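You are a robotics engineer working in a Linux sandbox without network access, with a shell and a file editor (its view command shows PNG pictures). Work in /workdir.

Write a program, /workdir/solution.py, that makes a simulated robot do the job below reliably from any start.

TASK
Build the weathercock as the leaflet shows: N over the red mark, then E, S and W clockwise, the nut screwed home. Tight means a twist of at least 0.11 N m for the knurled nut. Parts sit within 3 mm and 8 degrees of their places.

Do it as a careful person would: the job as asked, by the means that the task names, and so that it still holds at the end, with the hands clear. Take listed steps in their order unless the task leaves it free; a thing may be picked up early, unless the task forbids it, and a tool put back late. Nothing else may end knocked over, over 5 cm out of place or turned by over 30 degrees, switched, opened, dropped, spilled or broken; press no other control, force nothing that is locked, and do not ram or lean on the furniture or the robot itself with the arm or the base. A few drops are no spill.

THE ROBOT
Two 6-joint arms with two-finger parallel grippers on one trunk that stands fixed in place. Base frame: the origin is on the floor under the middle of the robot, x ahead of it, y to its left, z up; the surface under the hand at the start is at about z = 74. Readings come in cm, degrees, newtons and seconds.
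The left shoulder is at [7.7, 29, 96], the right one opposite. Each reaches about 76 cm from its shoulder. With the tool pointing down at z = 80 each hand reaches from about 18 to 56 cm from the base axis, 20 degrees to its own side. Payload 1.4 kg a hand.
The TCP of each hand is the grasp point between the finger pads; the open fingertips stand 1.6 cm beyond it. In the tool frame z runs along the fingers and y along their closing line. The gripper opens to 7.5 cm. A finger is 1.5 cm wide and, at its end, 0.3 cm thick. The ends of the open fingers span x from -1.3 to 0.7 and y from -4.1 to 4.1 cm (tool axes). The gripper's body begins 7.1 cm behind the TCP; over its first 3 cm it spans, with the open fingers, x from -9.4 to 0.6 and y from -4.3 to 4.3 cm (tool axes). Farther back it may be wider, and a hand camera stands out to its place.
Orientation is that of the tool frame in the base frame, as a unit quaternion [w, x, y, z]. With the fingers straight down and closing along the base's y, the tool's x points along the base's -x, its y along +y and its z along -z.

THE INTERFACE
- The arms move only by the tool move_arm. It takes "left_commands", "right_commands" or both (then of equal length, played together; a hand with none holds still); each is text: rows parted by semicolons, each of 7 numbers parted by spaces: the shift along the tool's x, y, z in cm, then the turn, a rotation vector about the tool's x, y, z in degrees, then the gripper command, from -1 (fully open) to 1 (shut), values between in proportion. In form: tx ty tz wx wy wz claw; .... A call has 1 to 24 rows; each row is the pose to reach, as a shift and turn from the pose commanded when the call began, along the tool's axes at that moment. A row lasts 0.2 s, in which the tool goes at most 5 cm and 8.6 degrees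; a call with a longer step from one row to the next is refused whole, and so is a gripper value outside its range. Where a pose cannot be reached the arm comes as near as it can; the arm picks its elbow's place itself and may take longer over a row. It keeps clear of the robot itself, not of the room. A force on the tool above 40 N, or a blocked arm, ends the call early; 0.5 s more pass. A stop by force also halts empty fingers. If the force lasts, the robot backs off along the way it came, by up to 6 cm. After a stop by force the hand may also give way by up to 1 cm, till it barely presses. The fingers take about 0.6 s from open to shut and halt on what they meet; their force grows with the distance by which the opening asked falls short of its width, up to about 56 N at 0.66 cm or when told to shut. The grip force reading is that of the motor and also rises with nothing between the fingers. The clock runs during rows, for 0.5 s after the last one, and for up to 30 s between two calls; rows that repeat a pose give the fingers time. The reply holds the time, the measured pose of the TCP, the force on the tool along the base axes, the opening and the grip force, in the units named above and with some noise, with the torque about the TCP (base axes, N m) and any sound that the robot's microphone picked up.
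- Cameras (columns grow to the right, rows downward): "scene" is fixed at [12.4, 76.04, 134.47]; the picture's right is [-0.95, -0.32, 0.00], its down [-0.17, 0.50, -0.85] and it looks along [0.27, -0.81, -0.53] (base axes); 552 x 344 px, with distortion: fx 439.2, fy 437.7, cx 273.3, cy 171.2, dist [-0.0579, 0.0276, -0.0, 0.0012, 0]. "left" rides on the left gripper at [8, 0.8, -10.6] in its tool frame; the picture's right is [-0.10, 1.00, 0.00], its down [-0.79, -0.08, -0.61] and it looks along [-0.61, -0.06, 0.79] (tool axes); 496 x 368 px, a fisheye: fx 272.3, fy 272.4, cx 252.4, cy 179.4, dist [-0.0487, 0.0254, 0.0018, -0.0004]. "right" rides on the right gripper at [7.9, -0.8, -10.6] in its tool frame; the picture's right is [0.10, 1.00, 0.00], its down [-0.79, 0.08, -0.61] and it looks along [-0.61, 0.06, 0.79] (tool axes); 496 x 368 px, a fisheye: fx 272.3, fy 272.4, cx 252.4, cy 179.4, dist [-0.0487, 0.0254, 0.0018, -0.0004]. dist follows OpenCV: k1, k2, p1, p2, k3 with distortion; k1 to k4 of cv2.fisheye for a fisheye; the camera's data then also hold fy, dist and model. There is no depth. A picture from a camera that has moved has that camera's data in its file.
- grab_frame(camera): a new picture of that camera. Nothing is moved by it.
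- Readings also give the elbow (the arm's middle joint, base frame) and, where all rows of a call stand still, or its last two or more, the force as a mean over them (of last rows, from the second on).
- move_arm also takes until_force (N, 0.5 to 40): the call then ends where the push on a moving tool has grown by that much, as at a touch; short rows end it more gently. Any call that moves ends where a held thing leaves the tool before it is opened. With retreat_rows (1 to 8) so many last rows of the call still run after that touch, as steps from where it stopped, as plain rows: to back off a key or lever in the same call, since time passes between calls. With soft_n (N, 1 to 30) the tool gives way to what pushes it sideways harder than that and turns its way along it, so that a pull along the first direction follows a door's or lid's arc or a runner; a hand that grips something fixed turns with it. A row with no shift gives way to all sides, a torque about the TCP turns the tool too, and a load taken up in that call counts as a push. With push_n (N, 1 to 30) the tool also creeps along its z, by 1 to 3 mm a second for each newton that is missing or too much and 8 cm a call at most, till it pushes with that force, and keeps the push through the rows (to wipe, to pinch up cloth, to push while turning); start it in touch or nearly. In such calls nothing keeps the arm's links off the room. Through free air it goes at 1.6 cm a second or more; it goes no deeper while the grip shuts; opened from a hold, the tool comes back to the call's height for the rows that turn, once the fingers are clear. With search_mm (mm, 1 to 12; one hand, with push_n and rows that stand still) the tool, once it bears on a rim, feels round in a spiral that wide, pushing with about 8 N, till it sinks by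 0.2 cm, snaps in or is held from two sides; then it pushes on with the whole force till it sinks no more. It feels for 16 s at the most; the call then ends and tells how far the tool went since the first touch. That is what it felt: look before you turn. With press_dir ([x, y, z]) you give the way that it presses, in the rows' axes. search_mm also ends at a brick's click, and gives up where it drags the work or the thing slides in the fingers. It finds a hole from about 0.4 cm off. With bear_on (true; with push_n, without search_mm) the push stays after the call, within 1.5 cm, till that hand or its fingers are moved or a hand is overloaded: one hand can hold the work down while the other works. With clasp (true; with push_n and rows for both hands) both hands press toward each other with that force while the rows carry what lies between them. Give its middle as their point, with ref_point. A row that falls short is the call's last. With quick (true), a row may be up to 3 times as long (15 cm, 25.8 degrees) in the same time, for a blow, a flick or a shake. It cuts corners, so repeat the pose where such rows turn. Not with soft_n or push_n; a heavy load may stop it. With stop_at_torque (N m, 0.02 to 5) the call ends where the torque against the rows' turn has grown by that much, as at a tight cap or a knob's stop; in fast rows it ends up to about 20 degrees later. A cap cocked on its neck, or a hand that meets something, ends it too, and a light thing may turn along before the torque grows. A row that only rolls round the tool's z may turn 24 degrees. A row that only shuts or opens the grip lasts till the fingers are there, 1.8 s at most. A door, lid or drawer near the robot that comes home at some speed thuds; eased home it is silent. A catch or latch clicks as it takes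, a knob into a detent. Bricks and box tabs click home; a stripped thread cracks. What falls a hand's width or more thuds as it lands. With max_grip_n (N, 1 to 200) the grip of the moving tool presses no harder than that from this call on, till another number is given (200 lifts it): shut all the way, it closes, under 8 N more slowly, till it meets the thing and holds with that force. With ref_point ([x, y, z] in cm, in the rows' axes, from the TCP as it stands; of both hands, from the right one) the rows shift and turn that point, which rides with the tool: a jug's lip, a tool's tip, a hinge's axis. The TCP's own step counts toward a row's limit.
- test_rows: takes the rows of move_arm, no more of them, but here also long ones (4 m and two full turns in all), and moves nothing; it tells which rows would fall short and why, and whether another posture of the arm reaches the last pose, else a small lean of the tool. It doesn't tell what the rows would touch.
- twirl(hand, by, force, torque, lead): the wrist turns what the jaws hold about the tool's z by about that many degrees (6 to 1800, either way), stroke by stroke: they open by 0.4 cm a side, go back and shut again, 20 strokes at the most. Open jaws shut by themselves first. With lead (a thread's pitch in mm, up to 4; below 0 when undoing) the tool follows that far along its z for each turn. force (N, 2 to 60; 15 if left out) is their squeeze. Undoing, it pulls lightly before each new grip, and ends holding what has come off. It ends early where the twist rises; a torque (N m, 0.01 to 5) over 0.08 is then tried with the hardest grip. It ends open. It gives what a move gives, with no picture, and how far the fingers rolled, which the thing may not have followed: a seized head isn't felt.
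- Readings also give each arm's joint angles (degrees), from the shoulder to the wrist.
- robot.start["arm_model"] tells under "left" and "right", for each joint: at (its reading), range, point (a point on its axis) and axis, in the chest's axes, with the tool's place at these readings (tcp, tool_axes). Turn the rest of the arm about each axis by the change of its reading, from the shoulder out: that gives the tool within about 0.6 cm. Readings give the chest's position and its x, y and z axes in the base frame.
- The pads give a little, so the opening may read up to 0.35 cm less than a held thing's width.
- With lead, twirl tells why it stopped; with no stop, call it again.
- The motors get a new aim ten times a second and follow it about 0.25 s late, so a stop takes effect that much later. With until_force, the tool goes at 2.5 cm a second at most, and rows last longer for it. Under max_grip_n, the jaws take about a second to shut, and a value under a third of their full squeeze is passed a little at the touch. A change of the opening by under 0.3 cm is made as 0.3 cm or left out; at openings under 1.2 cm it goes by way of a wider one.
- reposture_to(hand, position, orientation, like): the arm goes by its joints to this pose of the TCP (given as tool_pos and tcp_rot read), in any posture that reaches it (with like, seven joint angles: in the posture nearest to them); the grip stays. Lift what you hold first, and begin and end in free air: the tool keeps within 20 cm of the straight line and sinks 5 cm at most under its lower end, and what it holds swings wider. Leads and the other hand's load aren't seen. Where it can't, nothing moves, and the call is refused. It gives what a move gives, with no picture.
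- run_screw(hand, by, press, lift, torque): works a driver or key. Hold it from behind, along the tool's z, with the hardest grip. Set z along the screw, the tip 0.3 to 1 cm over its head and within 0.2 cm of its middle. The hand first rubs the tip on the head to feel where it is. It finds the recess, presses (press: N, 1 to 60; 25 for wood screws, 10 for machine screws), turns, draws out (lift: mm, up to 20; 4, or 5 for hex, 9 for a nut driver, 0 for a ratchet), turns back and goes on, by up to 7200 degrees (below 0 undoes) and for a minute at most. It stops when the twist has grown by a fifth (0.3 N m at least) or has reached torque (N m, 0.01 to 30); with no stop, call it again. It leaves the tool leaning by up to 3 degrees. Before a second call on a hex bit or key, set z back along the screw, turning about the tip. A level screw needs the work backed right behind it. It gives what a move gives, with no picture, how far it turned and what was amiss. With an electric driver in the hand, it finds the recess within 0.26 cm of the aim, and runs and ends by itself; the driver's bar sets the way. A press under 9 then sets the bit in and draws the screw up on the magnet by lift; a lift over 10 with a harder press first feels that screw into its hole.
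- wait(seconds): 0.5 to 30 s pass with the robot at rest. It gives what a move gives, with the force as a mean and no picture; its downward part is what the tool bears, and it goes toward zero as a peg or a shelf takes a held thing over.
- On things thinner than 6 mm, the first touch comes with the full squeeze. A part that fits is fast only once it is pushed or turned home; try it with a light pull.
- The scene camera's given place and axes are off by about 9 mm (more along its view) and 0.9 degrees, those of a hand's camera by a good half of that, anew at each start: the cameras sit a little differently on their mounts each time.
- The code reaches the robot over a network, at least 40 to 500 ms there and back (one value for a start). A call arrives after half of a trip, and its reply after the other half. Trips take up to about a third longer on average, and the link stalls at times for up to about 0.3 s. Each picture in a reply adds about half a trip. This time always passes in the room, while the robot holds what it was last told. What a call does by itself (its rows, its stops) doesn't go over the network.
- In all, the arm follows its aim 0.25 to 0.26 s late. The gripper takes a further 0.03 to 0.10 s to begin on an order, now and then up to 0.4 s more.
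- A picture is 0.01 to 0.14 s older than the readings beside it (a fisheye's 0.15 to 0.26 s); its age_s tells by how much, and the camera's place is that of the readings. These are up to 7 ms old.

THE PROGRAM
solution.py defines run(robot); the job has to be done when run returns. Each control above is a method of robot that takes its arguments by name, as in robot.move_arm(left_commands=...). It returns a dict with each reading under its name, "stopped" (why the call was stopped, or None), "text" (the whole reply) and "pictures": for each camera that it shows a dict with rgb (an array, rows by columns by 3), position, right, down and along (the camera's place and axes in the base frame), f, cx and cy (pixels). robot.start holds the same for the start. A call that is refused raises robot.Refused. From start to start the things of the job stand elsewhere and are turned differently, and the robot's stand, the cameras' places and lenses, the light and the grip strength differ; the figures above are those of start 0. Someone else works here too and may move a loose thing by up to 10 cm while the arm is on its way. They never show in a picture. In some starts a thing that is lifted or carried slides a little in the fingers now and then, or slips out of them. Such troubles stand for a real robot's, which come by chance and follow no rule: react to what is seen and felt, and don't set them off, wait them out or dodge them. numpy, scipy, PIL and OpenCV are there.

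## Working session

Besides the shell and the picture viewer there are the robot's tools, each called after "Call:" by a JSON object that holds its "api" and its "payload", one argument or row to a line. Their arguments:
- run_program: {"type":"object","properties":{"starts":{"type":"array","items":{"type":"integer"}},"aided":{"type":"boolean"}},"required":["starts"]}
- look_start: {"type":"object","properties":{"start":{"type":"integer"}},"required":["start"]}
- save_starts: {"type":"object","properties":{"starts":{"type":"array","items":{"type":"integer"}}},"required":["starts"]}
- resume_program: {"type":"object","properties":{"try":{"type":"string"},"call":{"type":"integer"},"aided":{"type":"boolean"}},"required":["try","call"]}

Start 0 reads:
time: 0.0
left_tool_pos: [30.79, 12.72, 98.53]
left_tcp_rot: [0.0, 0.003, 1.0, -0.005]
left_contact_force: [-0.6, -0.4, -0.5]
left_torque: [-0.01, 0.0, 0.0]
left_finger_gap: 7.49
left_gripper_force: 0.0
left_joint angles: [30.4, 14.4, 0.0, 87.1, 78.1, 89.5, 30.1]
left_elbow: [13.39, 25.7, 121.59]
right_tool_pos: [34.83, -18.88, 96.1]
right_tcp_rot: [0.005, 0.0, 1.0, 0.005]
right_contact_force: [-1.2, -0.9, 0.0]
right_torque: [0.05, -0.02, 0.01]
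right_finger_gap: 7.49
right_gripper_force: 0.1
right_joint angles: [18.3, 16.6, 0.0, 89.7, 72.9, 89.6, 18.3]
right_elbow: [15.12, -27.01, 121.3]
chest position: [0.0, 0.01, 96.0]
chest axes: [[1.0, -0.0004, 0.0], [0.0004, 1.0, 0.0], [0.0, 0.0, 1.0]]
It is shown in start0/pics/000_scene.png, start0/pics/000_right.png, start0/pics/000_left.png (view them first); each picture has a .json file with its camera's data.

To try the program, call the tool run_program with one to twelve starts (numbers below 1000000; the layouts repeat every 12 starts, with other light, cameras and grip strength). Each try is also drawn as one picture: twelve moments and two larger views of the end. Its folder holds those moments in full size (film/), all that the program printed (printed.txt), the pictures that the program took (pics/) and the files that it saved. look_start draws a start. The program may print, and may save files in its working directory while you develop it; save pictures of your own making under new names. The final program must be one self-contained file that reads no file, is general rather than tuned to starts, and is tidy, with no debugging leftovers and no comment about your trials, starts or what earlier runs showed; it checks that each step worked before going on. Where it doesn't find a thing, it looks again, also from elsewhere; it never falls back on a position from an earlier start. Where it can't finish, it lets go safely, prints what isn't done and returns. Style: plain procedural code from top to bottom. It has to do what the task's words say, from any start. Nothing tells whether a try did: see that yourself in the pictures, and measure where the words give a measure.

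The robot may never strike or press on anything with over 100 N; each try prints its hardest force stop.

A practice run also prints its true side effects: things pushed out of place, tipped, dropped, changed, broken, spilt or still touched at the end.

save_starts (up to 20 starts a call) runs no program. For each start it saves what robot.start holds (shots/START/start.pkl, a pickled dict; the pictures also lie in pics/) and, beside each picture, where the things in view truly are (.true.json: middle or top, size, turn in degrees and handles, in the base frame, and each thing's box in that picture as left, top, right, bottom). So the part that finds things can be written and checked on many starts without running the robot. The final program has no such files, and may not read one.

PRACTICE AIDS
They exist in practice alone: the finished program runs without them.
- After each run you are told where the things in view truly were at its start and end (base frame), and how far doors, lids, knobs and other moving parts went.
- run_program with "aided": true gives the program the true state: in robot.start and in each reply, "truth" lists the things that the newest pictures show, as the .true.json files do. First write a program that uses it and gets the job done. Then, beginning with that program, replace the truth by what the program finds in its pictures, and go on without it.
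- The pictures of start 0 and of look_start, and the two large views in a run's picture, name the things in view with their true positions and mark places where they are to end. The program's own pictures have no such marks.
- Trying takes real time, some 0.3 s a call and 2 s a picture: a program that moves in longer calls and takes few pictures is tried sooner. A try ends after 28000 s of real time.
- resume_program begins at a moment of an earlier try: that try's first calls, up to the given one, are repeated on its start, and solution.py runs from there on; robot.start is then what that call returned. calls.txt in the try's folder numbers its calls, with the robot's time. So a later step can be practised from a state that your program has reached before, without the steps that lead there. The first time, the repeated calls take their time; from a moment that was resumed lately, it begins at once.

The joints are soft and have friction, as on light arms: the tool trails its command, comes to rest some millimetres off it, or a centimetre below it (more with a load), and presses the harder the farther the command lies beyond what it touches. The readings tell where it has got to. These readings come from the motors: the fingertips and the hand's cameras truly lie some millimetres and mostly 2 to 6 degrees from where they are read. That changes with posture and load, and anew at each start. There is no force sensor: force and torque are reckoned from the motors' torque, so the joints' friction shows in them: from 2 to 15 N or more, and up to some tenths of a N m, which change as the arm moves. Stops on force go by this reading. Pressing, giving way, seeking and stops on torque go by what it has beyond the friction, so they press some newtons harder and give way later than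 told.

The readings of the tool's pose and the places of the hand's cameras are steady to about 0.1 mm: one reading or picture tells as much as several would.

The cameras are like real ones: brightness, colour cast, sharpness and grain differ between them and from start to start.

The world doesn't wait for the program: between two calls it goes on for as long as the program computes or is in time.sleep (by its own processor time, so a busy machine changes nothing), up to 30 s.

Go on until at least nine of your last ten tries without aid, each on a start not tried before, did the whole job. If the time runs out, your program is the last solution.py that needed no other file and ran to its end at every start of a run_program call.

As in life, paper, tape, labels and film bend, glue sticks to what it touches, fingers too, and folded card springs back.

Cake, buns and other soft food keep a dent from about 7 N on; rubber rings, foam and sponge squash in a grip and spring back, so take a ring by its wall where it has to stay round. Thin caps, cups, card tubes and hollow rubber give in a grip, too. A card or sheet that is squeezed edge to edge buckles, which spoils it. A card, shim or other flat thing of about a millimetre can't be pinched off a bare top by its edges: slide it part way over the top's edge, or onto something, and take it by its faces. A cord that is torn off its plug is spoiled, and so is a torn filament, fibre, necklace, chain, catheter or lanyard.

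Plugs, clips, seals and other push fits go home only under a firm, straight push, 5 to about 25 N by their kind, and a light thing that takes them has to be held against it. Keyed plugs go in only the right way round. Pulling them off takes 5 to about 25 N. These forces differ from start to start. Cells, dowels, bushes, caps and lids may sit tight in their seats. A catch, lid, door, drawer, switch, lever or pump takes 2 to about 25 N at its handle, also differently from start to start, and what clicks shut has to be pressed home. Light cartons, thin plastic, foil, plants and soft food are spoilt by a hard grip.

```bash
cd /workdir; ls -la . start0 start0/pics; cat start0/pics/*.json; nproc; python3 -V; pip list 2>/dev/null
```

```text
.:
total 16
drwxr-xr-x  4 agent agent 4096 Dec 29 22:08 .
drwxr-xr-x 22 root  root  4096 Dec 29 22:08 ..
drwxr-xr-x  2 agent agent 4096 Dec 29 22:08 pics
drwxr-xr-x  3 agent agent 4096 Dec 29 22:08 start0

start0:
total 12
drwxr-xr-x 3 agent agent 4096 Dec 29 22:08 .
drwxr-xr-x 4 agent agent 4096 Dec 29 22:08 ..
drwxr-xr-x 2 agent agent 4096 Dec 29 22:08 pics

start0/pics:
total 888
drwxr-xr-x 2 agent agent   4096 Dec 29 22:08 .
drwxr-xr-x 3 agent agent   4096 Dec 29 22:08 ..
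-rw-r--r-- 1 agent agent    275 Jan  1  1970 000_left.json
-rw-r--r-- 1 agent agent 288813 Jan  1  1970 000_left.png
-rw-r--r-- 1 agent agent    273 Jan  1  1970 000_right.json
-rw-r--r-- 1 agent agent 262787 Jan  1  1970 000_right.png
-rw-r--r-- 1 agent agent    270 Jan  1  1970 000_scene.json
-rw-r--r-- 1 agent agent 329761 Jan  1  1970 000_scene.png
{"position": [22.84, 13.68, 109.11], "right": [0.1035, 0.9946, -0.0119], "down": [0.7863, -0.0746, 0.6134], "along": [0.6091, -0.0728, -0.7897], "f": 272.3, "cx": 252.4, "cy": 179.4, "fy": 272.4, "dist": [-0.0487, 0.0254, 0.0018, -0.0004], "model": "fisheye", "age_s": 0.227}{"position": [26.77, -19.75, 106.6], "right": [-0.0964, 0.9953, 0.0089], "down": [0.7815, 0.0701, 0.6199], "along": [0.6164, 0.0667, -0.7847], "f": 272.3, "cx": 252.4, "cy": 179.4, "fy": 272.4, "dist": [-0.0487, 0.0254, 0.0018, -0.0004], "model": "fisheye", "age_s": 0.207}{"position": [12.4, 76.04, 134.47], "right": [-0.9476, -0.3196, 0.0], "down": [-0.1678, 0.4975, -0.8511], "along": [0.272, -0.8065, -0.525], "f": 439.2, "cx": 273.3, "cy": 171.2, "fy": 437.7, "dist": [-0.0579, 0.0276, -0.0, 0.0012, 0], "model": "radial", "age_s": 0.084}2
Python 3.13.15
```

View /workdir/start0/pics/000_scene.png

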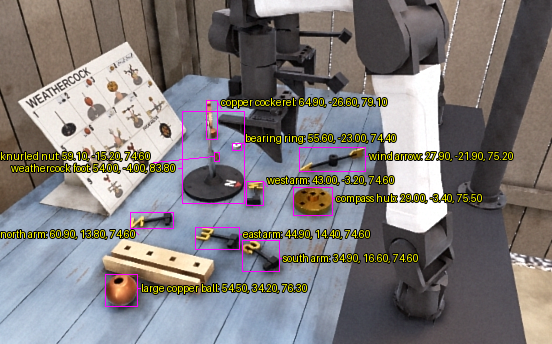

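View /workdir/start0/pics/000_right.png

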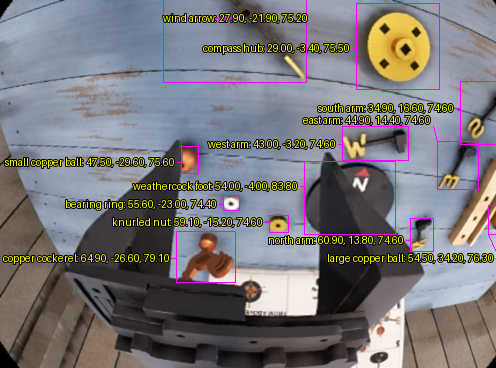

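View /workdir/start0/pics/000_left.png

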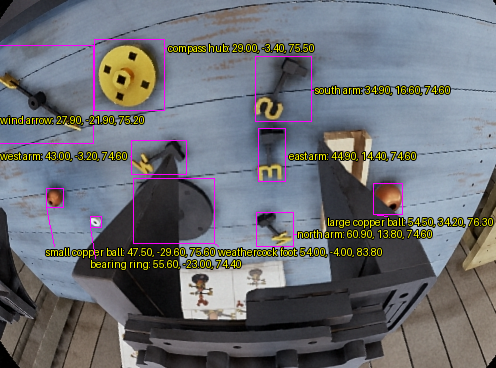

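Call:
{"api": "save_starts", "payload": {
  "starts": [0,1,2,3,4,5,6,7,8,9,10,11]
}}

```text
shots/0: start.pkl, pics/000_scene.true.json, pics/000_right.true.json, pics/000_left.true.json
shots/1: start.pkl, pics/000_scene.true.json, pics/000_right.true.json, pics/000_left.true.json
shots/2: start.pkl, pics/000_scene.true.json, pics/000_right.true.json, pics/000_left.true.json
shots/3: start.pkl, pics/000_scene.true.json, pics/000_right.true.json, pics/000_left.true.json
shots/4: start.pkl, pics/000_scene.true.json, pics/000_right.true.json, pics/000_left.true.json
shots/5: start.pkl, pics/000_scene.true.json, pics/000_right.true.json, pics/000_left.true.json
shots/6: start.pkl, pics/000_scene.true.json, pics/000_right.true.json, pics/000_left.true.json
shots/7: start.pkl, pics/000_scene.true.json, pics/000_right.true.json, pics/000_left.true.json
shots/8: start.pkl, pics/000_scene.true.json, pics/000_right.true.json, pics/000_left.true.json
shots/9: start.pkl, pics/000_scene.true.json, pics/000_right.true.json, pics/000_left.true.json
shots/10: start.pkl, pics/000_scene.true.json, pics/000_right.true.json, pics/000_left.true.json
shots/11: start.pkl, pics/000_scene.true.json, pics/000_right.true.json, pics/000_left.true.json
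```

Call:
{"api": "look_start", "payload": {
  "start": 1
}}

```text
time: 0.0
left_tool_pos: [33.42, 20.96, 96.04]
left_tcp_rot: [-0.001, 0.0, 1.0, 0.0]
left_contact_force: [0.1, 0.4, 0.3]
left_torque: [-0.01, -0.03, 0.0]
left_finger_gap: 7.5
left_gripper_force: 0.0
left_joint angles: [15.8, 13.0, 0.0, 94.5, 72.6, 89.9, 15.8]
left_elbow: [13.6, 27.81, 121.69]
right_tool_pos: [26.91, -4.02, 96.16]
right_tcp_rot: [-0.001, -0.002, 1.0, 0.004]
right_contact_force: [-0.3, 0.7, -0.5]
right_torque: [0.02, -0.01, 0.04]
right_finger_gap: 7.5
right_gripper_force: 0.1
right_joint angles: [45.6, 19.8, 0.0, 85.4, 74.5, 89.5, 45.4]
right_elbow: [13.7, -22.23, 120.8]
chest position: [0.01, -0.01, 96.01]
chest axes: [[1.0, -0.0004, 0.0], [0.0004, 1.0, 0.0], [0.0, 0.0, 1.0]]
pictures: runs/002_start1/pics/000_scene.png, runs/002_start1/pics/000_right.png, runs/002_start1/pics/000_left.png
```

```bash
cd /workdir; ls -R shots/0 runs pics; cat shots/0/pics/000_scene.true.json; echo; python3 -c "
import pickle
s=pickle.load(open('shots/0/start.pkl','rb'))
for k,v in s.items():
    if k!='pictures': print(k, repr(v))
for k,v in s['pictures'].items():
    print(k,{a:(b if a!='rgb' else b.shape) for a,b in v.items()})
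"; python3 -c "
import numpy, scipy, cv2, PIL; print(numpy.__version__, scipy.__version__, cv2.__version__, PIL.__version__)
import importlib
for m in ['torch','sklearn','skimage','matplotlib','numba','jax','mujoco']:
    try: importlib.import_module(m); print(m,'ok')
    except Exception as e: print(m,'no')
"; which gcc g++ cc; free -g
```

```text
pics:

runs:
002_start1

runs/002_start1:
pics

runs/002_start1/pics:
000_left.json
000_left.png
000_right.json
000_right.png
000_scene.json
000_scene.png

shots/0:
pics
start.pkl

shots/0/pics:
000_left.json
000_left.png
000_left.true.json
000_right.json
000_right.png
000_right.true.json
000_scene.json
000_scene.png
000_scene.true.json
{"time_s": 0.0, "things": [{"name": "large copper ball", "centre": [54.5, 34.2, 76.3], "size": [5.4, 5.1, 4.6], "yaw": -177.0, "tilt": 0, "foot_top_z": [74.0, 78.6], "box": [105, 274, 137, 306]}, {"name": "compass hub", "centre": [29.0, -3.4, 75.5], "size": [8.6, 8.6, 3.0], "yaw": -35.0, "tilt": 0, "foot_top_z": [74.0, 77.0], "box": [293, 187, 332, 215]}, {"name": "north arm", "centre": [60.9, 13.8, 74.6], "size": [8.9, 1.6, 4.2], "yaw": 27.0, "tilt": 90, "foot_top_z": [73.4, 75.7], "box": [130, 212, 173, 228]}, {"name": "east arm", "centre": [44.9, 14.4, 74.6], "size": [8.9, 1.6, 4.2], "yaw": -1.0, "tilt": 90, "foot_top_z": [73.4, 75.7], "box": [195, 227, 239, 249]}, {"name": "south arm", "centre": [34.9, 16.6, 74.6], "size": [9.0, 1.6, 4.2], "yaw": -29.0, "tilt": 90, "foot_top_z": [73.4, 75.7], "box": [242, 240, 279, 271]}, {"name": "west arm", "centre": [43.0, -3.2, 74.6], "size": [9.1, 1.6, 4.3], "yaw": -67.0, "tilt": 90, "foot_top_z": [73.4, 75.7], "box": [246, 181, 263, 205]}, {"name": "small copper ball", "centre": [47.5, -29.6, 75.6], "size": [3.8, 3.6, 3.2], "yaw": 73.0, "tilt": 0, "foot_top_z":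 [74.0, 77.2]}, {"name": "bearing ring", "centre": [55.6, -23.0, 74.4], "size": [2.4, 2.4, 0.8], "yaw": -138.0, "tilt": 0, "foot_top_z": [74.0, 74.8], "box": [232, 143, 241, 150]}, {"name": "wind arrow", "centre": [27.9, -21.9, 75.2], "size": [20.4, 2.4, 2.4], "yaw": 45.0, "tilt": 0, "foot_top_z": [74.0, 76.4], "box": [299, 147, 365, 171]}, {"name": "copper cockerel", "centre": [64.9, -26.6, 79.1], "size": [10.0, 3.2, 10.3], "yaw": -64.0, "tilt": 0, "foot_top_z": [74.0, 84.3], "box": [206, 100, 217, 139]}, {"name": "knurled nut", "centre": [59.1, -15.2, 74.6], "size": [2.8, 2.8, 1.2], "yaw": -43.0, "tilt": 0, "foot_top_z": [74.0, 75.2], "box": [214, 152, 219, 161]}, {"name": "weathercock foot", "centre": [54.0, -4.0, 83.8], "size": [15.0, 15.0, 19.6], "yaw": -90.0, "tilt": 0, "foot_top_z": [74.0, 93.6], "box": [182, 111, 244, 203]}]}
stopped None
text 'time: 0.0\nleft_tool_pos: [30.79, 12.72, 98.53]\nleft_tcp_rot: [0.0, 0.003, 1.0, -0.005]\nleft_contact_force: [-0.6, -0.4, -0.5]\nleft_torque: [-0.01, 0.0, 0.0]\nleft_finger_gap: 7.49\nleft_gripper_force: 0.0\nleft_joint angles: [30.4, 14.4, 0.0, 87.1, 78.1, 89.5, 30.1]\nleft_elbow: [13.39, 25.7, 121.59]\nright_tool_pos: [34.83, -18.88, 96.1]\nright_tcp_rot: [0.005, 0.0, 1.0, 0.005]\nright_contact_force: [-1.2, -0.9, 0.0]\nright_torque: [0.05, -0.02, 0.01]\nright_finger_gap: 7.49\nright_gripper_force: 0.1\nright_joint angles: [18.3, 16.6, 0.0, 89.7, 72.9, 89.6, 18.3]\nright_elbow: [15.12, -27.01, 121.3]\nchest position: [0.0, 0.01, 96.0]\nchest axes: [[1.0, -0.0004, 0.0], [0.0004, 1.0, 0.0], [0.0, 0.0, 1.0]]'
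time 0.0
left_tool_pos [30.79, 12.72, 98.53]
left_tcp_rot [0.0, 0.003, 1.0, -0.005]
left_contact_force [-0.6, -0.4, -0.5]
left_torque [-0.01, 0.0, 0.0]
left_finger_gap 7.49
left_gripper_force 0.0
left_joint angles [30.4, 14.4, 0.0, 87.1, 78.1, 89.5, 30.1]
left_elbow [13.39, 25.7, 121.59]
right_tool_pos [34.83, -18.88, 96.1]
right_tcp_rot [0.005, 0.0, 1.0, 0.005]
right_contact_force [-1.2, -0.9, 0.0]
right_torque [0.05, -0.02, 0.01]
right_finger_gap 7.49
right_gripper_force 0.1
right_joint angles [18.3, 16.6, 0.0, 89.7, 72.9, 89.6, 18.3]
right_elbow [15.12, -27.01, 121.3]
chest position [0.0, 0.01, 96.0]
chest axes [[1.0, -0.0004, 0.0], [0.0004, 1.0, 0.0], [0.0, 0.0, 1.0]]
arm_model {'left': {'at': [30.4, 14.41, 0.0, 87.12, 78.13, 89.5, 30.13], 'range': [[-148.0, 173.0], [-88.0, 118.0], [0.0, 0.0], [2.0, 175.0], [-88.0, 88.0], [2.0, 178.0], [-118.0, 118.0]], 'point': [[6.0, 30.0, -4.09], [7.72, 28.99, 0.0], [7.72, 28.99, 0.0], [13.39, 25.66, 25.57], [35.13, 12.91, 26.55], [38.58, 10.89, 19.18], [35.17, 12.85, 15.62]], 'axis': [[0.0, 0.0, -1.0], [0.506, 0.8626, 0.0], [0.0, 0.0, 0.0], [0.506, 0.8626, 0.0], [0.506, 0.8626, 0.0], [0.8625, -0.506, 0.006], [-0.0008, 0.0106, 0.9999]], 'slides': [False, False, False, False, False, False, False], 'tcp': [30.78, 12.73, 2.52], 'tool_axes': [[-1.0, 0.0047, -0.0008], [0.0047, 0.9999, -0.0106], [0.0008, -0.0106, -0.9999]]}, 'right': {'at': [18.32, 16.62, 0.0, 89.7, 72.95, 89.57, 18.31], 'range': [[-148.0, 173.0], [-88.0, 118.0], [0.0, 0.0], [2.0, 175.0], [-88.0, 88.0], [2.0, 178.0], [-118.0, 118.0]], 'point': [[6.0, -30.0, -4.09], [7.9, -29.37, 0.0], [7.9, -29.37, 0.0], [15.07, -26.99, 25.3], [38.99, -19.07, 24.17], [42.83, -17.8, 16.82], [39.11, -19.01, 13.24]], 'axis': [[0.0, 0.0, 1.0], [-0.3144, 0.9493, 0.0], [0.0, 0.0, 0.0], [-0.3144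, 0.9493, 0.0], [-0.3144, 0.9493, 0.0], [-0.9492, -0.3144, -0.0128], [0.0098, 0.0111, -0.9999]], 'slides': [False, False, False, False, False, False, False], 'tcp': [34.84, -18.86, 0.1], 'tool_axes': [[-1.0, -0.0002, -0.0098], [-0.0003, 0.9999, 0.0111], [0.0098, 0.0111, -0.9999]]}}
scene {'position': array([ 12.4 ,  76.04, 134.47]), 'right': array([-0.9476, -0.3196,  0.    ]), 'down': array([-0.1678,  0.4975, -0.8511]), 'along': array([ 0.272 , -0.8065, -0.525 ]), 'f': 439.2, 'cx': 273.3, 'cy': 171.2, 'fy': 437.7, 'dist': array([-0.0579,  0.0276, -0.    ,  0.0012,  0.    ]), 'model': 'radial', 'age_s': 0.084, 'rgb': (344, 552, 3)}
right {'position': array([ 26.77, -19.75, 106.6 ]), 'right': array([-0.0964,  0.9953,  0.0089]), 'down': array([0.7815, 0.0701, 0.6199]), 'along': array([ 0.6164,  0.0667, -0.7847]), 'f': 272.3, 'cx': 252.4, 'cy': 179.4, 'fy': 272.4, 'dist': array([-0.0487,  0.0254,  0.0018, -0.0004]), 'model': 'fisheye', 'age_s': 0.207, 'rgb': (368, 496, 3)}
left {'position': array([ 22.84,  13.68, 109.11]), 'right': array([ 0.1035,  0.9946, -0.0119]), 'down': array([ 0.7863, -0.0746,  0.6134]), 'along': array([ 0.6091, -0.0728, -0.7897]), 'f': 272.3, 'cx': 252.4, 'cy': 179.4, 'fy': 272.4, 'dist': array([-0.0487,  0.0254,  0.0018, -0.0004]), 'model': 'fisheye', 'age_s': 0.227, 'rgb': (368, 496, 3)}
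2.3.5 1.16.1 4.12.0 12.3.0
torch no
sklearn no
skimage no
matplotlib no
numba no
jax no
mujoco ok
               total        used        free      shared  buff/cache   available
Mem:               3           0           3           0           0           3
Swap:              0           0           0which: no gcc in (/usr/local/sbin:/usr/local/bin:/usr/sbin:/usr/bin:/sbin:/bin)
which: no g++ in (/usr/local/sbin:/usr/local/bin:/usr/sbin:/usr/bin:/sbin:/bin)
which: no cc in (/usr/local/sbin:/usr/local/bin:/usr/sbin:/usr/bin:/sbin:/bin)
```

View /workdir/runs/002_start1/pics/000_scene.png

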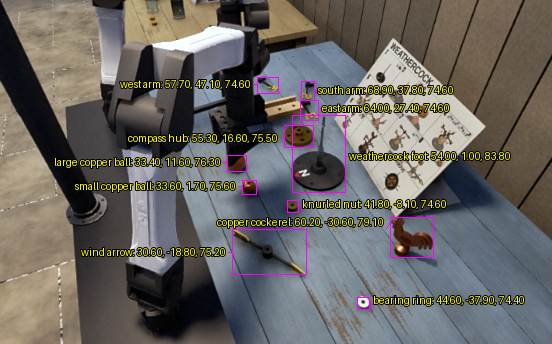

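```bash
cd /workdir; mkdir -p v; cat > mont.py <<'E'
import pickle, numpy as np, cv2, json
for cam in ['scene','left','right']:
    ims=[pickle.load(open(f'shots/{i}/start.pkl','rb'))['pictures'][cam]['rgb'] for i in range(12)]
    ims=[cv2.putText(np.ascontiguousarray(im),str(i),(5,25),0,0.9,(255,0,0),2) for i,im in enumerate(ims)]
    m=np.vstack([np.hstack(ims[r*3:r*3+3]) for r in range(4)])
    cv2.imwrite(f'v/all_{cam}.png',m[...,::-1])
for i in range(12):
    s=pickle.load(open(f'shots/{i}/start.pkl','rb'))
    print(i,s['pictures']['scene']['position'],s['pictures']['scene']['f'],s['pictures']['scene']['rgb'].shape,s['pictures']['left']['f'],s['pictures']['left']['rgb'].shape, s['left_tool_pos'],s['right_tool_pos'])
    d={}
    for c in ['scene','left','right']:
        for t in json.load(open(f'shots/{i}/pics/000_{c}.true.json'))['things']: d[t['name']]=t
    for n,t in d.items(): print('   ',n,t['centre'],t['size'],t['yaw'],t['tilt'],t['foot_top_z'], {k:v for k,v in t.items() if k not in('name','centre','size','yaw','tilt','foot_top_z','box')} or '')
E
python3 mont.py
```

```text
0 [ 12.4   76.04 134.47] 439.2 (344, 552, 3) 272.3 (368, 496, 3) [30.79, 12.72, 98.53] [34.83, -18.88, 96.1]
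    large copper ball [54.5, 34.2, 76.3] [5.4, 5.1, 4.6] -177.0 0 [74.0, 78.6] 
    compass hub [29.0, -3.4, 75.5] [8.6, 8.6, 3.0] -35.0 0 [74.0, 77.0] 
    north arm [60.9, 13.8, 74.6] [8.9, 1.6, 4.2] 27.0 90 [73.4, 75.7] 
    east arm [44.9, 14.4, 74.6] [8.9, 1.6, 4.2] -1.0 90 [73.4, 75.7] 
    south arm [34.9, 16.6, 74.6] [9.0, 1.6, 4.2] -29.0 90 [73.4, 75.7] 
    west arm [43.0, -3.2, 74.6] [9.1, 1.6, 4.3] -67.0 90 [73.4, 75.7] 
    small copper ball [47.5, -29.6, 75.6] [3.8, 3.6, 3.2] 73.0 0 [74.0, 77.2] 
    bearing ring [55.6, -23.0, 74.4] [2.4, 2.4, 0.8] -138.0 0 [74.0, 74.8] 
    wind arrow [27.9, -21.9, 75.2] [20.4, 2.4, 2.4] 45.0 0 [74.0, 76.4] 
    copper cockerel [64.9, -26.6, 79.1] [10.0, 3.2, 10.3] -64.0 0 [74.0, 84.3] 
    knurled nut [59.1, -15.2, 74.6] [2.8, 2.8, 1.2] -43.0 0 [74.0, 75.2] 
    weathercock foot [54.0, -4.0, 83.8] [15.0, 15.0, 19.6] -90.0 0 [74.0, 93.6] 
1 [ 12.14 -65.82 151.26] 393.0 (344, 552, 3) 272.3 (368, 496, 3) [33.42, 20.96, 96.04] [26.91, -4.02, 96.16]
    large copper ball [33.4, 11.6, 76.3] [5.4, 5.1, 4.6] 89.0 0 [74.0, 78.6] 
    compass hub [55.3, 16.6, 75.5] [8.6, 8.6, 3.0] -95.0 0 [74.0, 77.0] 
    north arm [37.7, 23.0, 74.6] [8.9, 1.6, 4.2] 87.0 90 [73.4, 75.7] 
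    east arm [64.0, 27.4, 74.6] [8.9, 1.6, 4.2] -94.0 90 [73.4, 75.7] 
    south arm [68.9, 37.8, 74.6] [9.0, 1.6, 4.2] -120.0 90 [73.4, 75.7] 
    west arm [57.7, 47.1, 74.6] [9.1, 1.6, 4.3] -67.0 90 [73.4, 75.7] 
    small copper ball [33.6, 1.7, 75.6] [3.8, 3.6, 3.2] 136.0 0 [74.0, 77.2] 
    bearing ring [44.6, -37.9, 74.4] [2.4, 2.4, 0.8] 1.0 0 [74.0, 74.8] 
    wind arrow [30.6, -18.8, 75.2] [20.4, 2.4, 2.4] -57.0 0 [74.0, 76.4] 
    copper cockerel [60.2, -30.6, 79.1] [10.0, 3.2, 10.3] 125.0 0 [74.0, 84.3] 
    knurled nut [41.8, -8.1, 74.6] [2.8, 2.8, 1.2] 168.0 0 [74.0, 75.2] 
    weathercock foot [54.0, 1.0, 83.8] [15.0, 15.0, 19.6] -90.0 0 [74.0, 93.6] 
2 [ -1.1  -45.42 166.8 ] 389.7 (344, 552, 3) 272.3 (368, 496, 3) [27.31, 44.84, 95.99] [29.03, -16.45, 99.92]
    large copper ball [38.5, 17.9, 76.3] [5.4, 5.1, 4.6] -5.0 0 [74.0, 78.6] 
    compass hub [50.5, 45.9, 75.5] [8.6, 8.6, 3.0] 4.0 0 [74.0, 77.0] 
    north arm [31.4, 24.7, 74.6] [8.9, 1.6, 4.2] -6.0 90 [73.4, 75.7] 
    east arm [64.3, 29.5, 74.6] [8.9, 1.6, 4.2] 99.0 90 [73.4, 75.7] 
    south arm [55.8, 18.5, 74.6] [9.0, 1.6, 4.2] 159.0 90 [73.4, 75.7] 
    west arm [39.1, 1.8, 74.6] [9.1, 1.6, 4.3] 146.0 90 [73.4, 75.7] 
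    small copper ball [52.8, -27.5, 75.6] [3.8, 3.6, 3.2] -2.0 0 [74.0, 77.2] 
    bearing ring [50.5, -19.4, 74.4] [2.4, 2.4, 0.8] 98.0 0 [74.0, 74.8] 
    wind arrow [51.4, -41.5, 75.2] [20.4, 2.4, 2.4] 17.0 0 [74.0, 76.4] 
    copper cockerel [34.9, -22.8, 79.1] [10.0, 3.2, 10.3] -160.0 0 [74.0, 84.3] 
    knurled nut [60.4, -16.8, 74.6] [2.8, 2.8, 1.2] -79.0 0 [74.0, 75.2] 
    weathercock foot [54.0, 1.0, 83.8] [15.0, 15.0, 19.6] -90.0 0 [74.0, 93.6] 
3 [ 29.82 -59.05 162.92] 439.2 (344, 552, 3) 272.3 (368, 496, 3) [24.9, 48.03, 99.63] [27.36, -44.52, 95.88]
    large copper ball [43.3, 18.2, 76.3] [5.4, 5.1, 4.6] 172.0 0 [74.0, 78.6] 
    compass hub [56.5, 22.2, 75.5] [8.6, 8.6, 3.0] 148.0 0 [74.0, 77.0] 
    north arm [70.4, 10.9, 74.6] [8.9, 1.6, 4.2] 42.0 90 [73.4, 75.7] 
    east arm [34.5, 33.9, 74.6] [8.9, 1.6, 4.2] 129.0 90 [73.4, 75.7] 
    south arm [64.3, 35.7, 74.6] [9.0, 1.6, 4.2] 106.0 90 [73.4, 75.7] 
    west arm [33.0, 10.2, 74.6] [9.1, 1.6, 4.3] -12.0 90 [73.4, 75.7] 
    small copper ball [33.0, -10.5, 75.6] [3.8, 3.6, 3.2] 78.0 0 [74.0, 77.2] 
    bearing ring [43.0, -40.8, 74.4] [2.4, 2.4, 0.8] -53.0 0 [74.0, 74.8] 
    wind arrow [47.2, -20.5, 75.2] [20.4, 2.4, 2.4] 50.0 0 [74.0, 76.4] 
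    copper cockerel [63.1, -15.0, 79.1] [10.0, 3.2, 10.3] -156.0 0 [74.0, 84.3] 
    knurled nut [38.1, -1.5, 74.6] [2.8, 2.8, 1.2] -34.0 0 [74.0, 75.2] 
4 [  8.48   8.81 185.61] 375.6 (344, 552, 3) 272.3 (368, 496, 3) [28.73, 42.3, 95.95] [34.03, -25.3, 100.76]
    large copper ball [32.9, 15.4, 76.3] [5.4, 5.1, 4.6] -123.0 0 [74.0, 78.6] 
    compass hub [61.1, 11.1, 75.5] [8.6, 8.6, 3.0] 81.0 0 [74.0, 77.0] 
    north arm [48.9, 13.4, 74.6] [8.9, 1.6, 4.2] 84.0 90 [73.4, 75.7] 
    east arm [69.8, 33.5, 74.6] [8.9, 1.6, 4.2] -124.0 90 [73.4, 75.7] 
    south arm [34.6, 5.3, 74.6] [9.0, 1.6, 4.2] 134.0 90 [73.4, 75.7] 
    west arm [52.2, 32.9, 75.7] [9.1, 1.6, 4.3] 28.0 7 [73.0, 78.4] 
    small copper ball [38.0, -46.0, 75.6] [3.8, 3.6, 3.2] -51.0 0 [74.0, 77.2] 
    bearing ring [49.0, -28.8, 74.4] [2.4, 2.4, 0.8] 64.0 0 [74.0, 74.8] 
    wind arrow [37.4, -18.3, 75.2] [20.4, 2.4, 2.4] -157.0 0 [74.0, 76.4] 
    copper cockerel [70.6, -35.2, 79.1] [10.0, 3.2, 10.3] -83.0 0 [74.0, 84.3] 
    knurled nut [54.4, -16.8, 74.6] [2.8, 2.8, 1.2] -105.0 0 [74.0, 75.2] 
    weathercock foot [54.0, -4.0, 83.8] [15.0, 15.0, 19.6] -90.0 0 [74.0, 93.6] 
5 [-10.11 136.73 193.55] 439.2 (344, 552, 3) 272.3 (368, 496, 3) [28.18, 27.63, 102.67] [29.67, -40.04, 95.93]
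    large copper ball [35.7, 14.5, 76.3] [5.4, 5.1, 4.6] 57.0 0 [74.0, 78.6] 
    compass hub [44.2, 33.2, 75.5] [8.6, 8.6, 3.0] 142.0 0 [74.0, 77.0] 
    north arm [43.1, 47.5, 74.6] [8.9, 1.6, 4.2] -69.0 90 [73.4, 75.7] 
    east arm [69.2, 32.5, 74.6] [8.9, 1.6, 4.2] 175.0 90 [73.4, 75.7] 
    south arm [75.1, 42.6, 74.6] [9.0, 1.6, 4.2] -157.0 90 [73.4, 75.7] 
    west arm [59.1, 31.3, 74.6] [9.1, 1.6, 4.3] 71.0 90 [73.4, 75.7] 
    small copper ball [35.8, 3.5, 75.6] [3.8, 3.6, 3.2] -87.0 0 [74.0, 77.2] 
    bearing ring [49.5, 0.5, 74.4] [2.4, 2.4, 0.8] 151.0 0 [74.0, 74.8] 
    wind arrow [48.1, -24.2, 75.2] [20.4, 2.4, 2.4] -161.0 0 [74.0, 76.4] 
    copper cockerel [62.5, -1.7, 79.1] [10.0, 3.2, 10.3] -129.0 0 [74.0, 84.3] 
    knurled nut [43.9, -3.0, 74.6] [2.8, 2.8, 1.2] 65.0 0 [74.0, 75.2] 
    weathercock foot [59.0, 16.0, 83.8] [15.0, 15.0, 19.6] -90.0 0 [74.0, 93.6] 
6 [ 34.69  76.61 156.52] 356.8 (344, 552, 3) 272.3 (368, 496, 3) [30.57, 25.3, 96.14] [29.73, -40.25, 98.37]
    large copper ball [30.5, 38.9, 76.3] [5.4, 5.1, 4.6] -57.0 0 [74.0, 78.6] 
    compass hub [50.3, 26.8, 75.5] [8.6, 8.6, 3.0] -154.0 0 [74.0, 77.0] 
    north arm [58.5, 46.1, 74.6] [8.9, 1.6, 4.2] -177.0 90 [73.4, 75.7] 
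    east arm [63.9, 29.1, 74.6] [8.9, 1.6, 4.2] -109.0 90 [73.4, 75.7] 
    south arm [34.8, 12.1, 74.6] [9.0, 1.6, 4.2] -111.0 90 [73.4, 75.7] 
    west arm [32.8, 26.6, 74.6] [9.1, 1.6, 4.3] 128.0 90 [73.4, 75.7] 
    small copper ball [55.2, -5.9, 75.6] [3.8, 3.6, 3.2] 27.0 0 [74.0, 77.2] 
    bearing ring [66.0, 9.4, 74.4] [2.4, 2.4, 0.8] 74.0 0 [74.0, 74.8] 
    wind arrow [27.8, -14.5, 75.2] [20.4, 2.4, 2.4] 101.0 0 [74.0, 76.4] 
    copper cockerel [47.5, -19.3, 79.1] [10.0, 3.2, 10.3] 68.0 0 [74.0, 84.3] 
    knurled nut [45.5, -1.7, 74.6] [2.8, 2.8, 1.2] -153.0 0 [74.0, 75.2] 
    weathercock foot [54.0, 11.0, 83.8] [15.0, 15.0, 19.6] -90.0 0 [74.0, 93.6] 
7 [-37.79  97.29 204.04] 439.2 (344, 552, 3) 272.3 (368, 496, 3) [27.38, 44.71, 98.57] [25.24, -47.93, 99.31]
    large copper ball [46.0, 16.6, 76.3] [5.4, 5.1, 4.6] -11.0 0 [74.0, 78.6] 
    compass hub [35.1, -4.5, 75.5] [8.6, 8.6, 3.0] 60.0 0 [74.0, 77.0] 
    north arm [65.8, 33.9, 74.6] [8.9, 1.6, 4.2] 69.0 90 [73.4, 75.7] 
    east arm [31.5, 28.8, 74.6] [8.9, 1.6, 4.2] -51.0 90 [73.4, 75.7] 
    south arm [36.1, 10.0, 74.6] [9.0, 1.6, 4.2] 124.0 90 [73.4, 75.7] 
    west arm [56.1, 17.5, 74.6] [9.1, 1.6, 4.3] 46.0 90 [73.4, 75.7] 
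    small copper ball [45.0, -32.5, 75.6] [3.8, 3.6, 3.2] 42.0 0 [74.0, 77.2] 
    bearing ring [46.3, -25.7, 74.4] [2.4, 2.4, 0.8] 45.0 0 [74.0, 74.8] 
    wind arrow [38.1, -16.1, 75.2] [20.4, 2.4, 2.4] 2.0 0 [74.0, 76.4] 
    copper cockerel [66.6, -18.9, 79.1] [10.0, 3.2, 10.3] 100.0 0 [74.0, 84.3] 
    knurled nut [53.3, -34.0, 74.6] [2.8, 2.8, 1.2] -119.0 0 [74.0, 75.2] 
8 [ 32.57 -65.13 152.49] 356.8 (344, 552, 3) 272.3 (368, 496, 3) [33.67, 20.45, 96.11] [31.34, -11.18, 96.15]
    large copper ball [45.9, 24.7, 76.3] [5.4, 5.1, 4.6] -114.0 0 [74.0, 78.6] 
    compass hub [56.7, 20.4, 75.5] [8.6, 8.6, 3.0] -30.0 0 [74.0, 77.0] 
    north arm [35.4, 19.4, 74.6] [8.9, 1.6, 4.2] -138.0 90 [73.4, 75.7] 
    east arm [66.4, 21.5, 74.6] [8.9, 1.6, 4.2] 91.0 90 [73.4, 75.7] 
    south arm [39.2, 40.9, 74.6] [9.0, 1.6, 4.2] -34.0 90 [73.4, 75.7] 
    west arm [42.4, 9.3, 74.6] [9.1, 1.6, 4.3] -179.0 90 [73.4, 75.7] 
    small copper ball [45.8, -30.3, 75.6] [3.8, 3.6, 3.2] -20.0 0 [74.0, 77.2] 
    bearing ring [45.9, -17.2, 74.4] [2.4, 2.4, 0.8] 144.0 0 [74.0, 74.8] 
    wind arrow [27.3, -25.6, 75.2] [20.4, 2.4, 2.4] -44.0 0 [74.0, 76.4] 
    copper cockerel [70.8, -28.6, 79.1] [10.0, 3.2, 10.3] -125.0 0 [74.0, 84.3] 
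    knurled nut [60.1, -13.0, 74.6] [2.8, 2.8, 1.2] 95.0 0 [74.0, 75.2] 
    weathercock foot [54.0, 1.0, 83.8] [15.0, 15.0, 19.6] -90.0 0 [74.0, 93.6] 
9 [ -7.36 -71.55 196.26] 439.2 (344, 552, 3) 272.3 (368, 496, 3) [32.53, 22.36, 96.05] [29.09, -41.49, 98.99]
    large copper ball [37.5, 12.6, 76.3] [5.4, 5.1, 4.6] 127.0 0 [74.0, 78.6] 
    compass hub [66.4, 31.8, 75.5] [8.6, 8.6, 3.0] 6.0 0 [74.0, 77.0] 
    north arm [37.3, 45.2, 74.6] [8.9, 1.6, 4.2] -2.0 90 [73.4, 75.7] 
    east arm [70.7, 52.7, 74.6] [8.9, 1.6, 4.2] -40.0 90 [73.4, 75.7] 
    south arm [35.9, 26.8, 74.6] [9.0, 1.6, 4.2] -105.0 90 [73.4, 75.7] 
    west arm [52.9, 26.3, 74.6] [9.1, 1.6, 4.3] 145.0 90 [73.4, 75.7] 
    small copper ball [45.1, -25.6, 75.6] [3.8, 3.6, 3.2] -161.0 0 [74.0, 77.2] 
    bearing ring [55.3, -9.5, 74.4] [2.4, 2.4, 0.8] -80.0 0 [74.0, 74.8] 
    wind arrow [48.6, -1.6, 75.2] [20.4, 2.4, 2.4] 12.0 0 [74.0, 76.4] 
    copper cockerel [34.5, -22.9, 79.1] [10.0, 3.2, 10.3] -26.0 0 [74.0, 84.3] 
    knurled nut [65.7, 0.8, 74.6] [2.8, 2.8, 1.2] 85.0 0 [74.0, 75.2] 
    weathercock foot [54.0, 11.0, 83.8] [15.0, 15.0, 19.6] -90.0 0 [74.0, 93.6] 
10 [  8.85 -68.12 200.39] 399.3 (344, 552, 3) 272.3 (368, 496, 3) [24.92, 47.77, 102.6] [30.93, -12.31, 96.16]
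    large copper ball [25.7, 21.1, 76.3] [5.4, 5.1, 4.6] 50.0 0 [74.0, 78.6] 
    compass hub [51.3, 17.3, 75.5] [8.6, 8.6, 3.0] 147.0 0 [74.0, 77.0] 
    north arm [47.8, 40.7, 74.6] [8.9, 1.6, 4.2] -14.0 90 [73.4, 75.7] 
    east arm [41.0, 24.4, 75.8] [8.9, 1.6, 4.2] 86.0 5 [73.3, 78.3] 
    south arm [67.4, 36.8, 74.6] [9.0, 1.6, 4.2] 116.0 90 [73.4, 75.7] 
    west arm [34.6, 25.1, 74.6] [9.1, 1.6, 4.3] -146.0 90 [73.4, 75.7] 
    small copper ball [68.8, -12.2, 75.6] [3.8, 3.6, 3.2] -83.0 0 [74.0, 77.2] 
    bearing ring [35.4, -6.5, 74.4] [2.4, 2.4, 0.8] 166.0 0 [74.0, 74.8] 
    wind arrow [34.5, -38.9, 75.2] [20.4, 2.4, 2.4] -178.0 0 [74.0, 76.4] 
    copper cockerel [48.1, -25.3, 79.1] [10.0, 3.2, 10.3] 2.0 0 [74.0, 84.3] 
    knurled nut [52.5, -19.1, 74.6] [2.8, 2.8, 1.2] -13.0 0 [74.0, 75.2] 
    weathercock foot [54.0, 1.0, 83.8] [15.0, 15.0, 19.6] -90.0 0 [74.0, 93.6] 
11 [ 26.58  64.49 164.82] 353.1 (344, 552, 3) 272.3 (368, 496, 3) [31.64, 24.12, 96.09] [29.1, -41.77, 97.96]
    large copper ball [47.4, 25.3, 76.3] [5.4, 5.1, 4.6] -47.0 0 [74.0, 78.6] 
    compass hub [57.6, 26.2, 75.5] [8.6, 8.6, 3.0] 173.0 0 [74.0, 77.0] 
    north arm [63.0, 39.2, 74.6] [8.9, 1.6, 4.2] 61.0 90 [73.4, 75.7] 
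    east arm [47.8, 50.3, 75.8] [8.9, 1.6, 4.2] 65.0 5 [73.3, 78.3] 
    south arm [38.9, 35.1, 74.6] [9.0, 1.6, 4.2] -37.0 90 [73.4, 75.7] 
    west arm [33.5, 10.4, 74.6] [9.1, 1.6, 4.3] -90.0 90 [73.4, 75.7] 
    small copper ball [38.5, -3.0, 75.6] [3.8, 3.6, 3.2] -31.0 0 [74.0, 77.2] 
    bearing ring [67.6, -19.3, 74.4] [2.4, 2.4, 0.8] -133.0 0 [74.0, 74.8] 
    wind arrow [47.1, -10.9, 75.2] [20.4, 2.4, 2.4] -79.0 0 [74.0, 76.4] 
    copper cockerel [60.4, -5.5, 79.1] [10.0, 3.2, 10.3] -114.0 0 [74.0, 84.3] 
    knurled nut [37.9, -29.2, 74.6] [2.8, 2.8, 1.2] -120.0 0 [74.0, 75.2] 
    weathercock foot [54.0, 11.0, 83.8] [15.0, 15.0, 19.6] -90.0 0 [74.0, 93.6] 
```

View /workdir/v/all_scene.png

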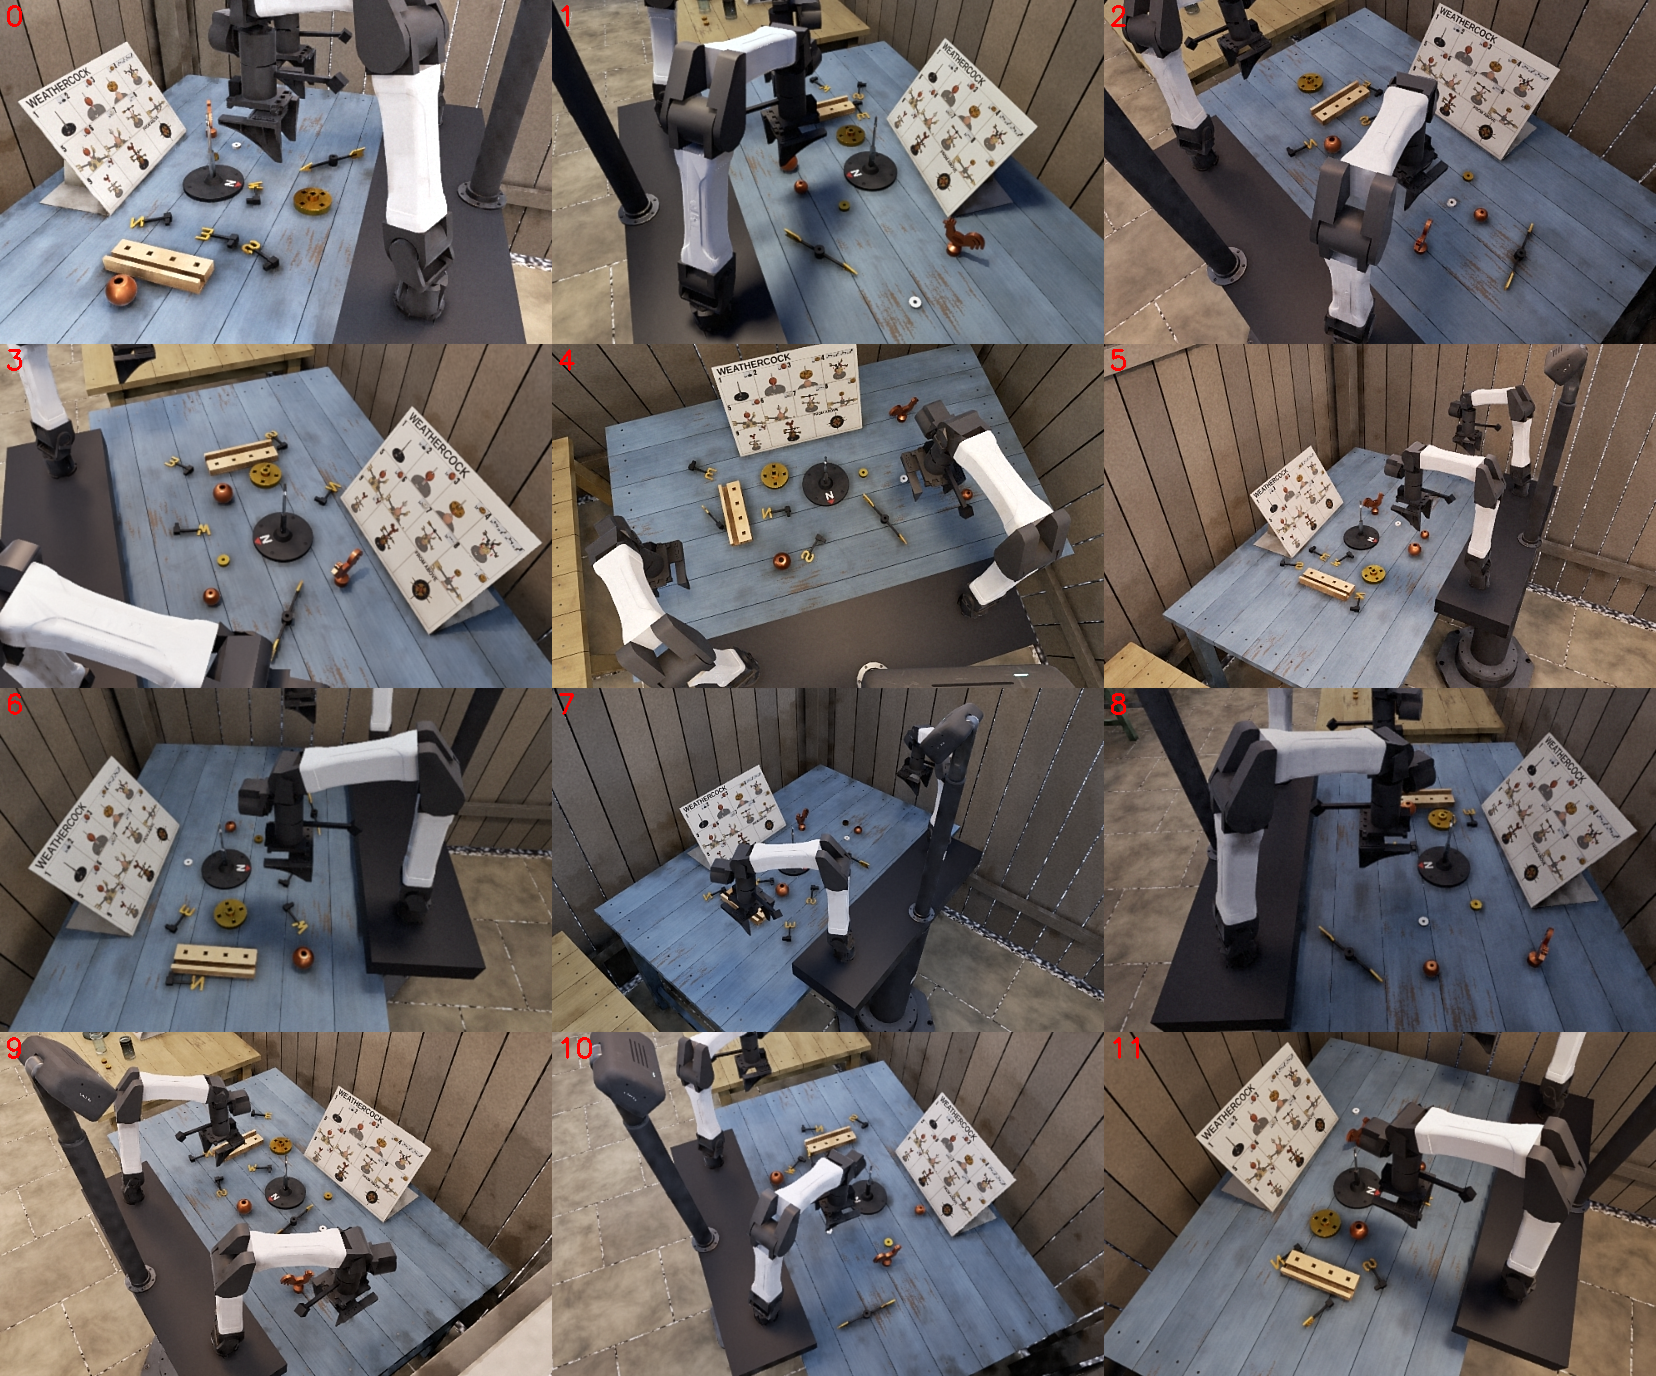

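```bash
cd /workdir; cat > solution.py <<'E'
import numpy as np, cv2, pickle
from scipy.spatial.transform import Rotation as Rot

def quat(q): return Rot.from_quat([q[1],q[2],q[3],q[0]]).as_matrix()
DOWN=np.diag([-1.,1,-1])
def rz(a): return Rot.from_euler('z',a,degrees=True).as_matrix()
def ry(a): return Rot.from_euler('y',a,degrees=True).as_matrix()
def run(robot):
    print([m for m in dir(robot) if not m.startswith('_')])
    s=robot.start
    cmd={h:[np.array(s[h+'_tool_pos']),quat(s[h+'_tcp_rot'])] for h in ('left','right')}
    def go(h,p,R,g=-1):
        p=np.array(p,float)
        while True:
            p0,R0=cmd[h]
            d=R0.T@(p-p0); w=Rot.from_matrix(R0.T@R).as_rotvec(degrees=True)
            n=max(1,int(np.ceil(max(np.linalg.norm(d)/3,np.linalg.norm(w)/7))))
            m=min(n,22)
            rows=[list(d*k/n)+list(w*k/n)+[g] for k in range(1,m+1)]
            rows+=rows[-1:]*2
            r=robot.move_arm(**{h+'_commands':'; '.join(' '.join('%.3f'%x for x in r) for r in rows)})
            cmd[h]=[p0+R0@d*m/n,R0@Rot.from_rotvec(w*m/n,degrees=True).as_matrix()]
            print('cmd',p,'\n',r['text'],list(r.keys()),list(r['pictures'].keys()))
            if m==n: return r
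    out=[]
    go('right',[30,-35,100],DOWN)
    for p,a in [([45,5,106],-30),([56,4,104],-50),([62,3,104],-50),([63,-4,104],-55),([63,-11,104],-55),([63,-11,98],-50),([63,3,98],-50)]:
        go('left',p,ry(a)@DOWN)
        r=robot.grab_frame(camera='left'); print(r['text'],list(r.keys()))
    go('left',[45,15,106],DOWN)
    print(robot.test_rows(left_commands='-40 0 20 0 0 0 -1')['text'])
E
```

```text
(no output)
```

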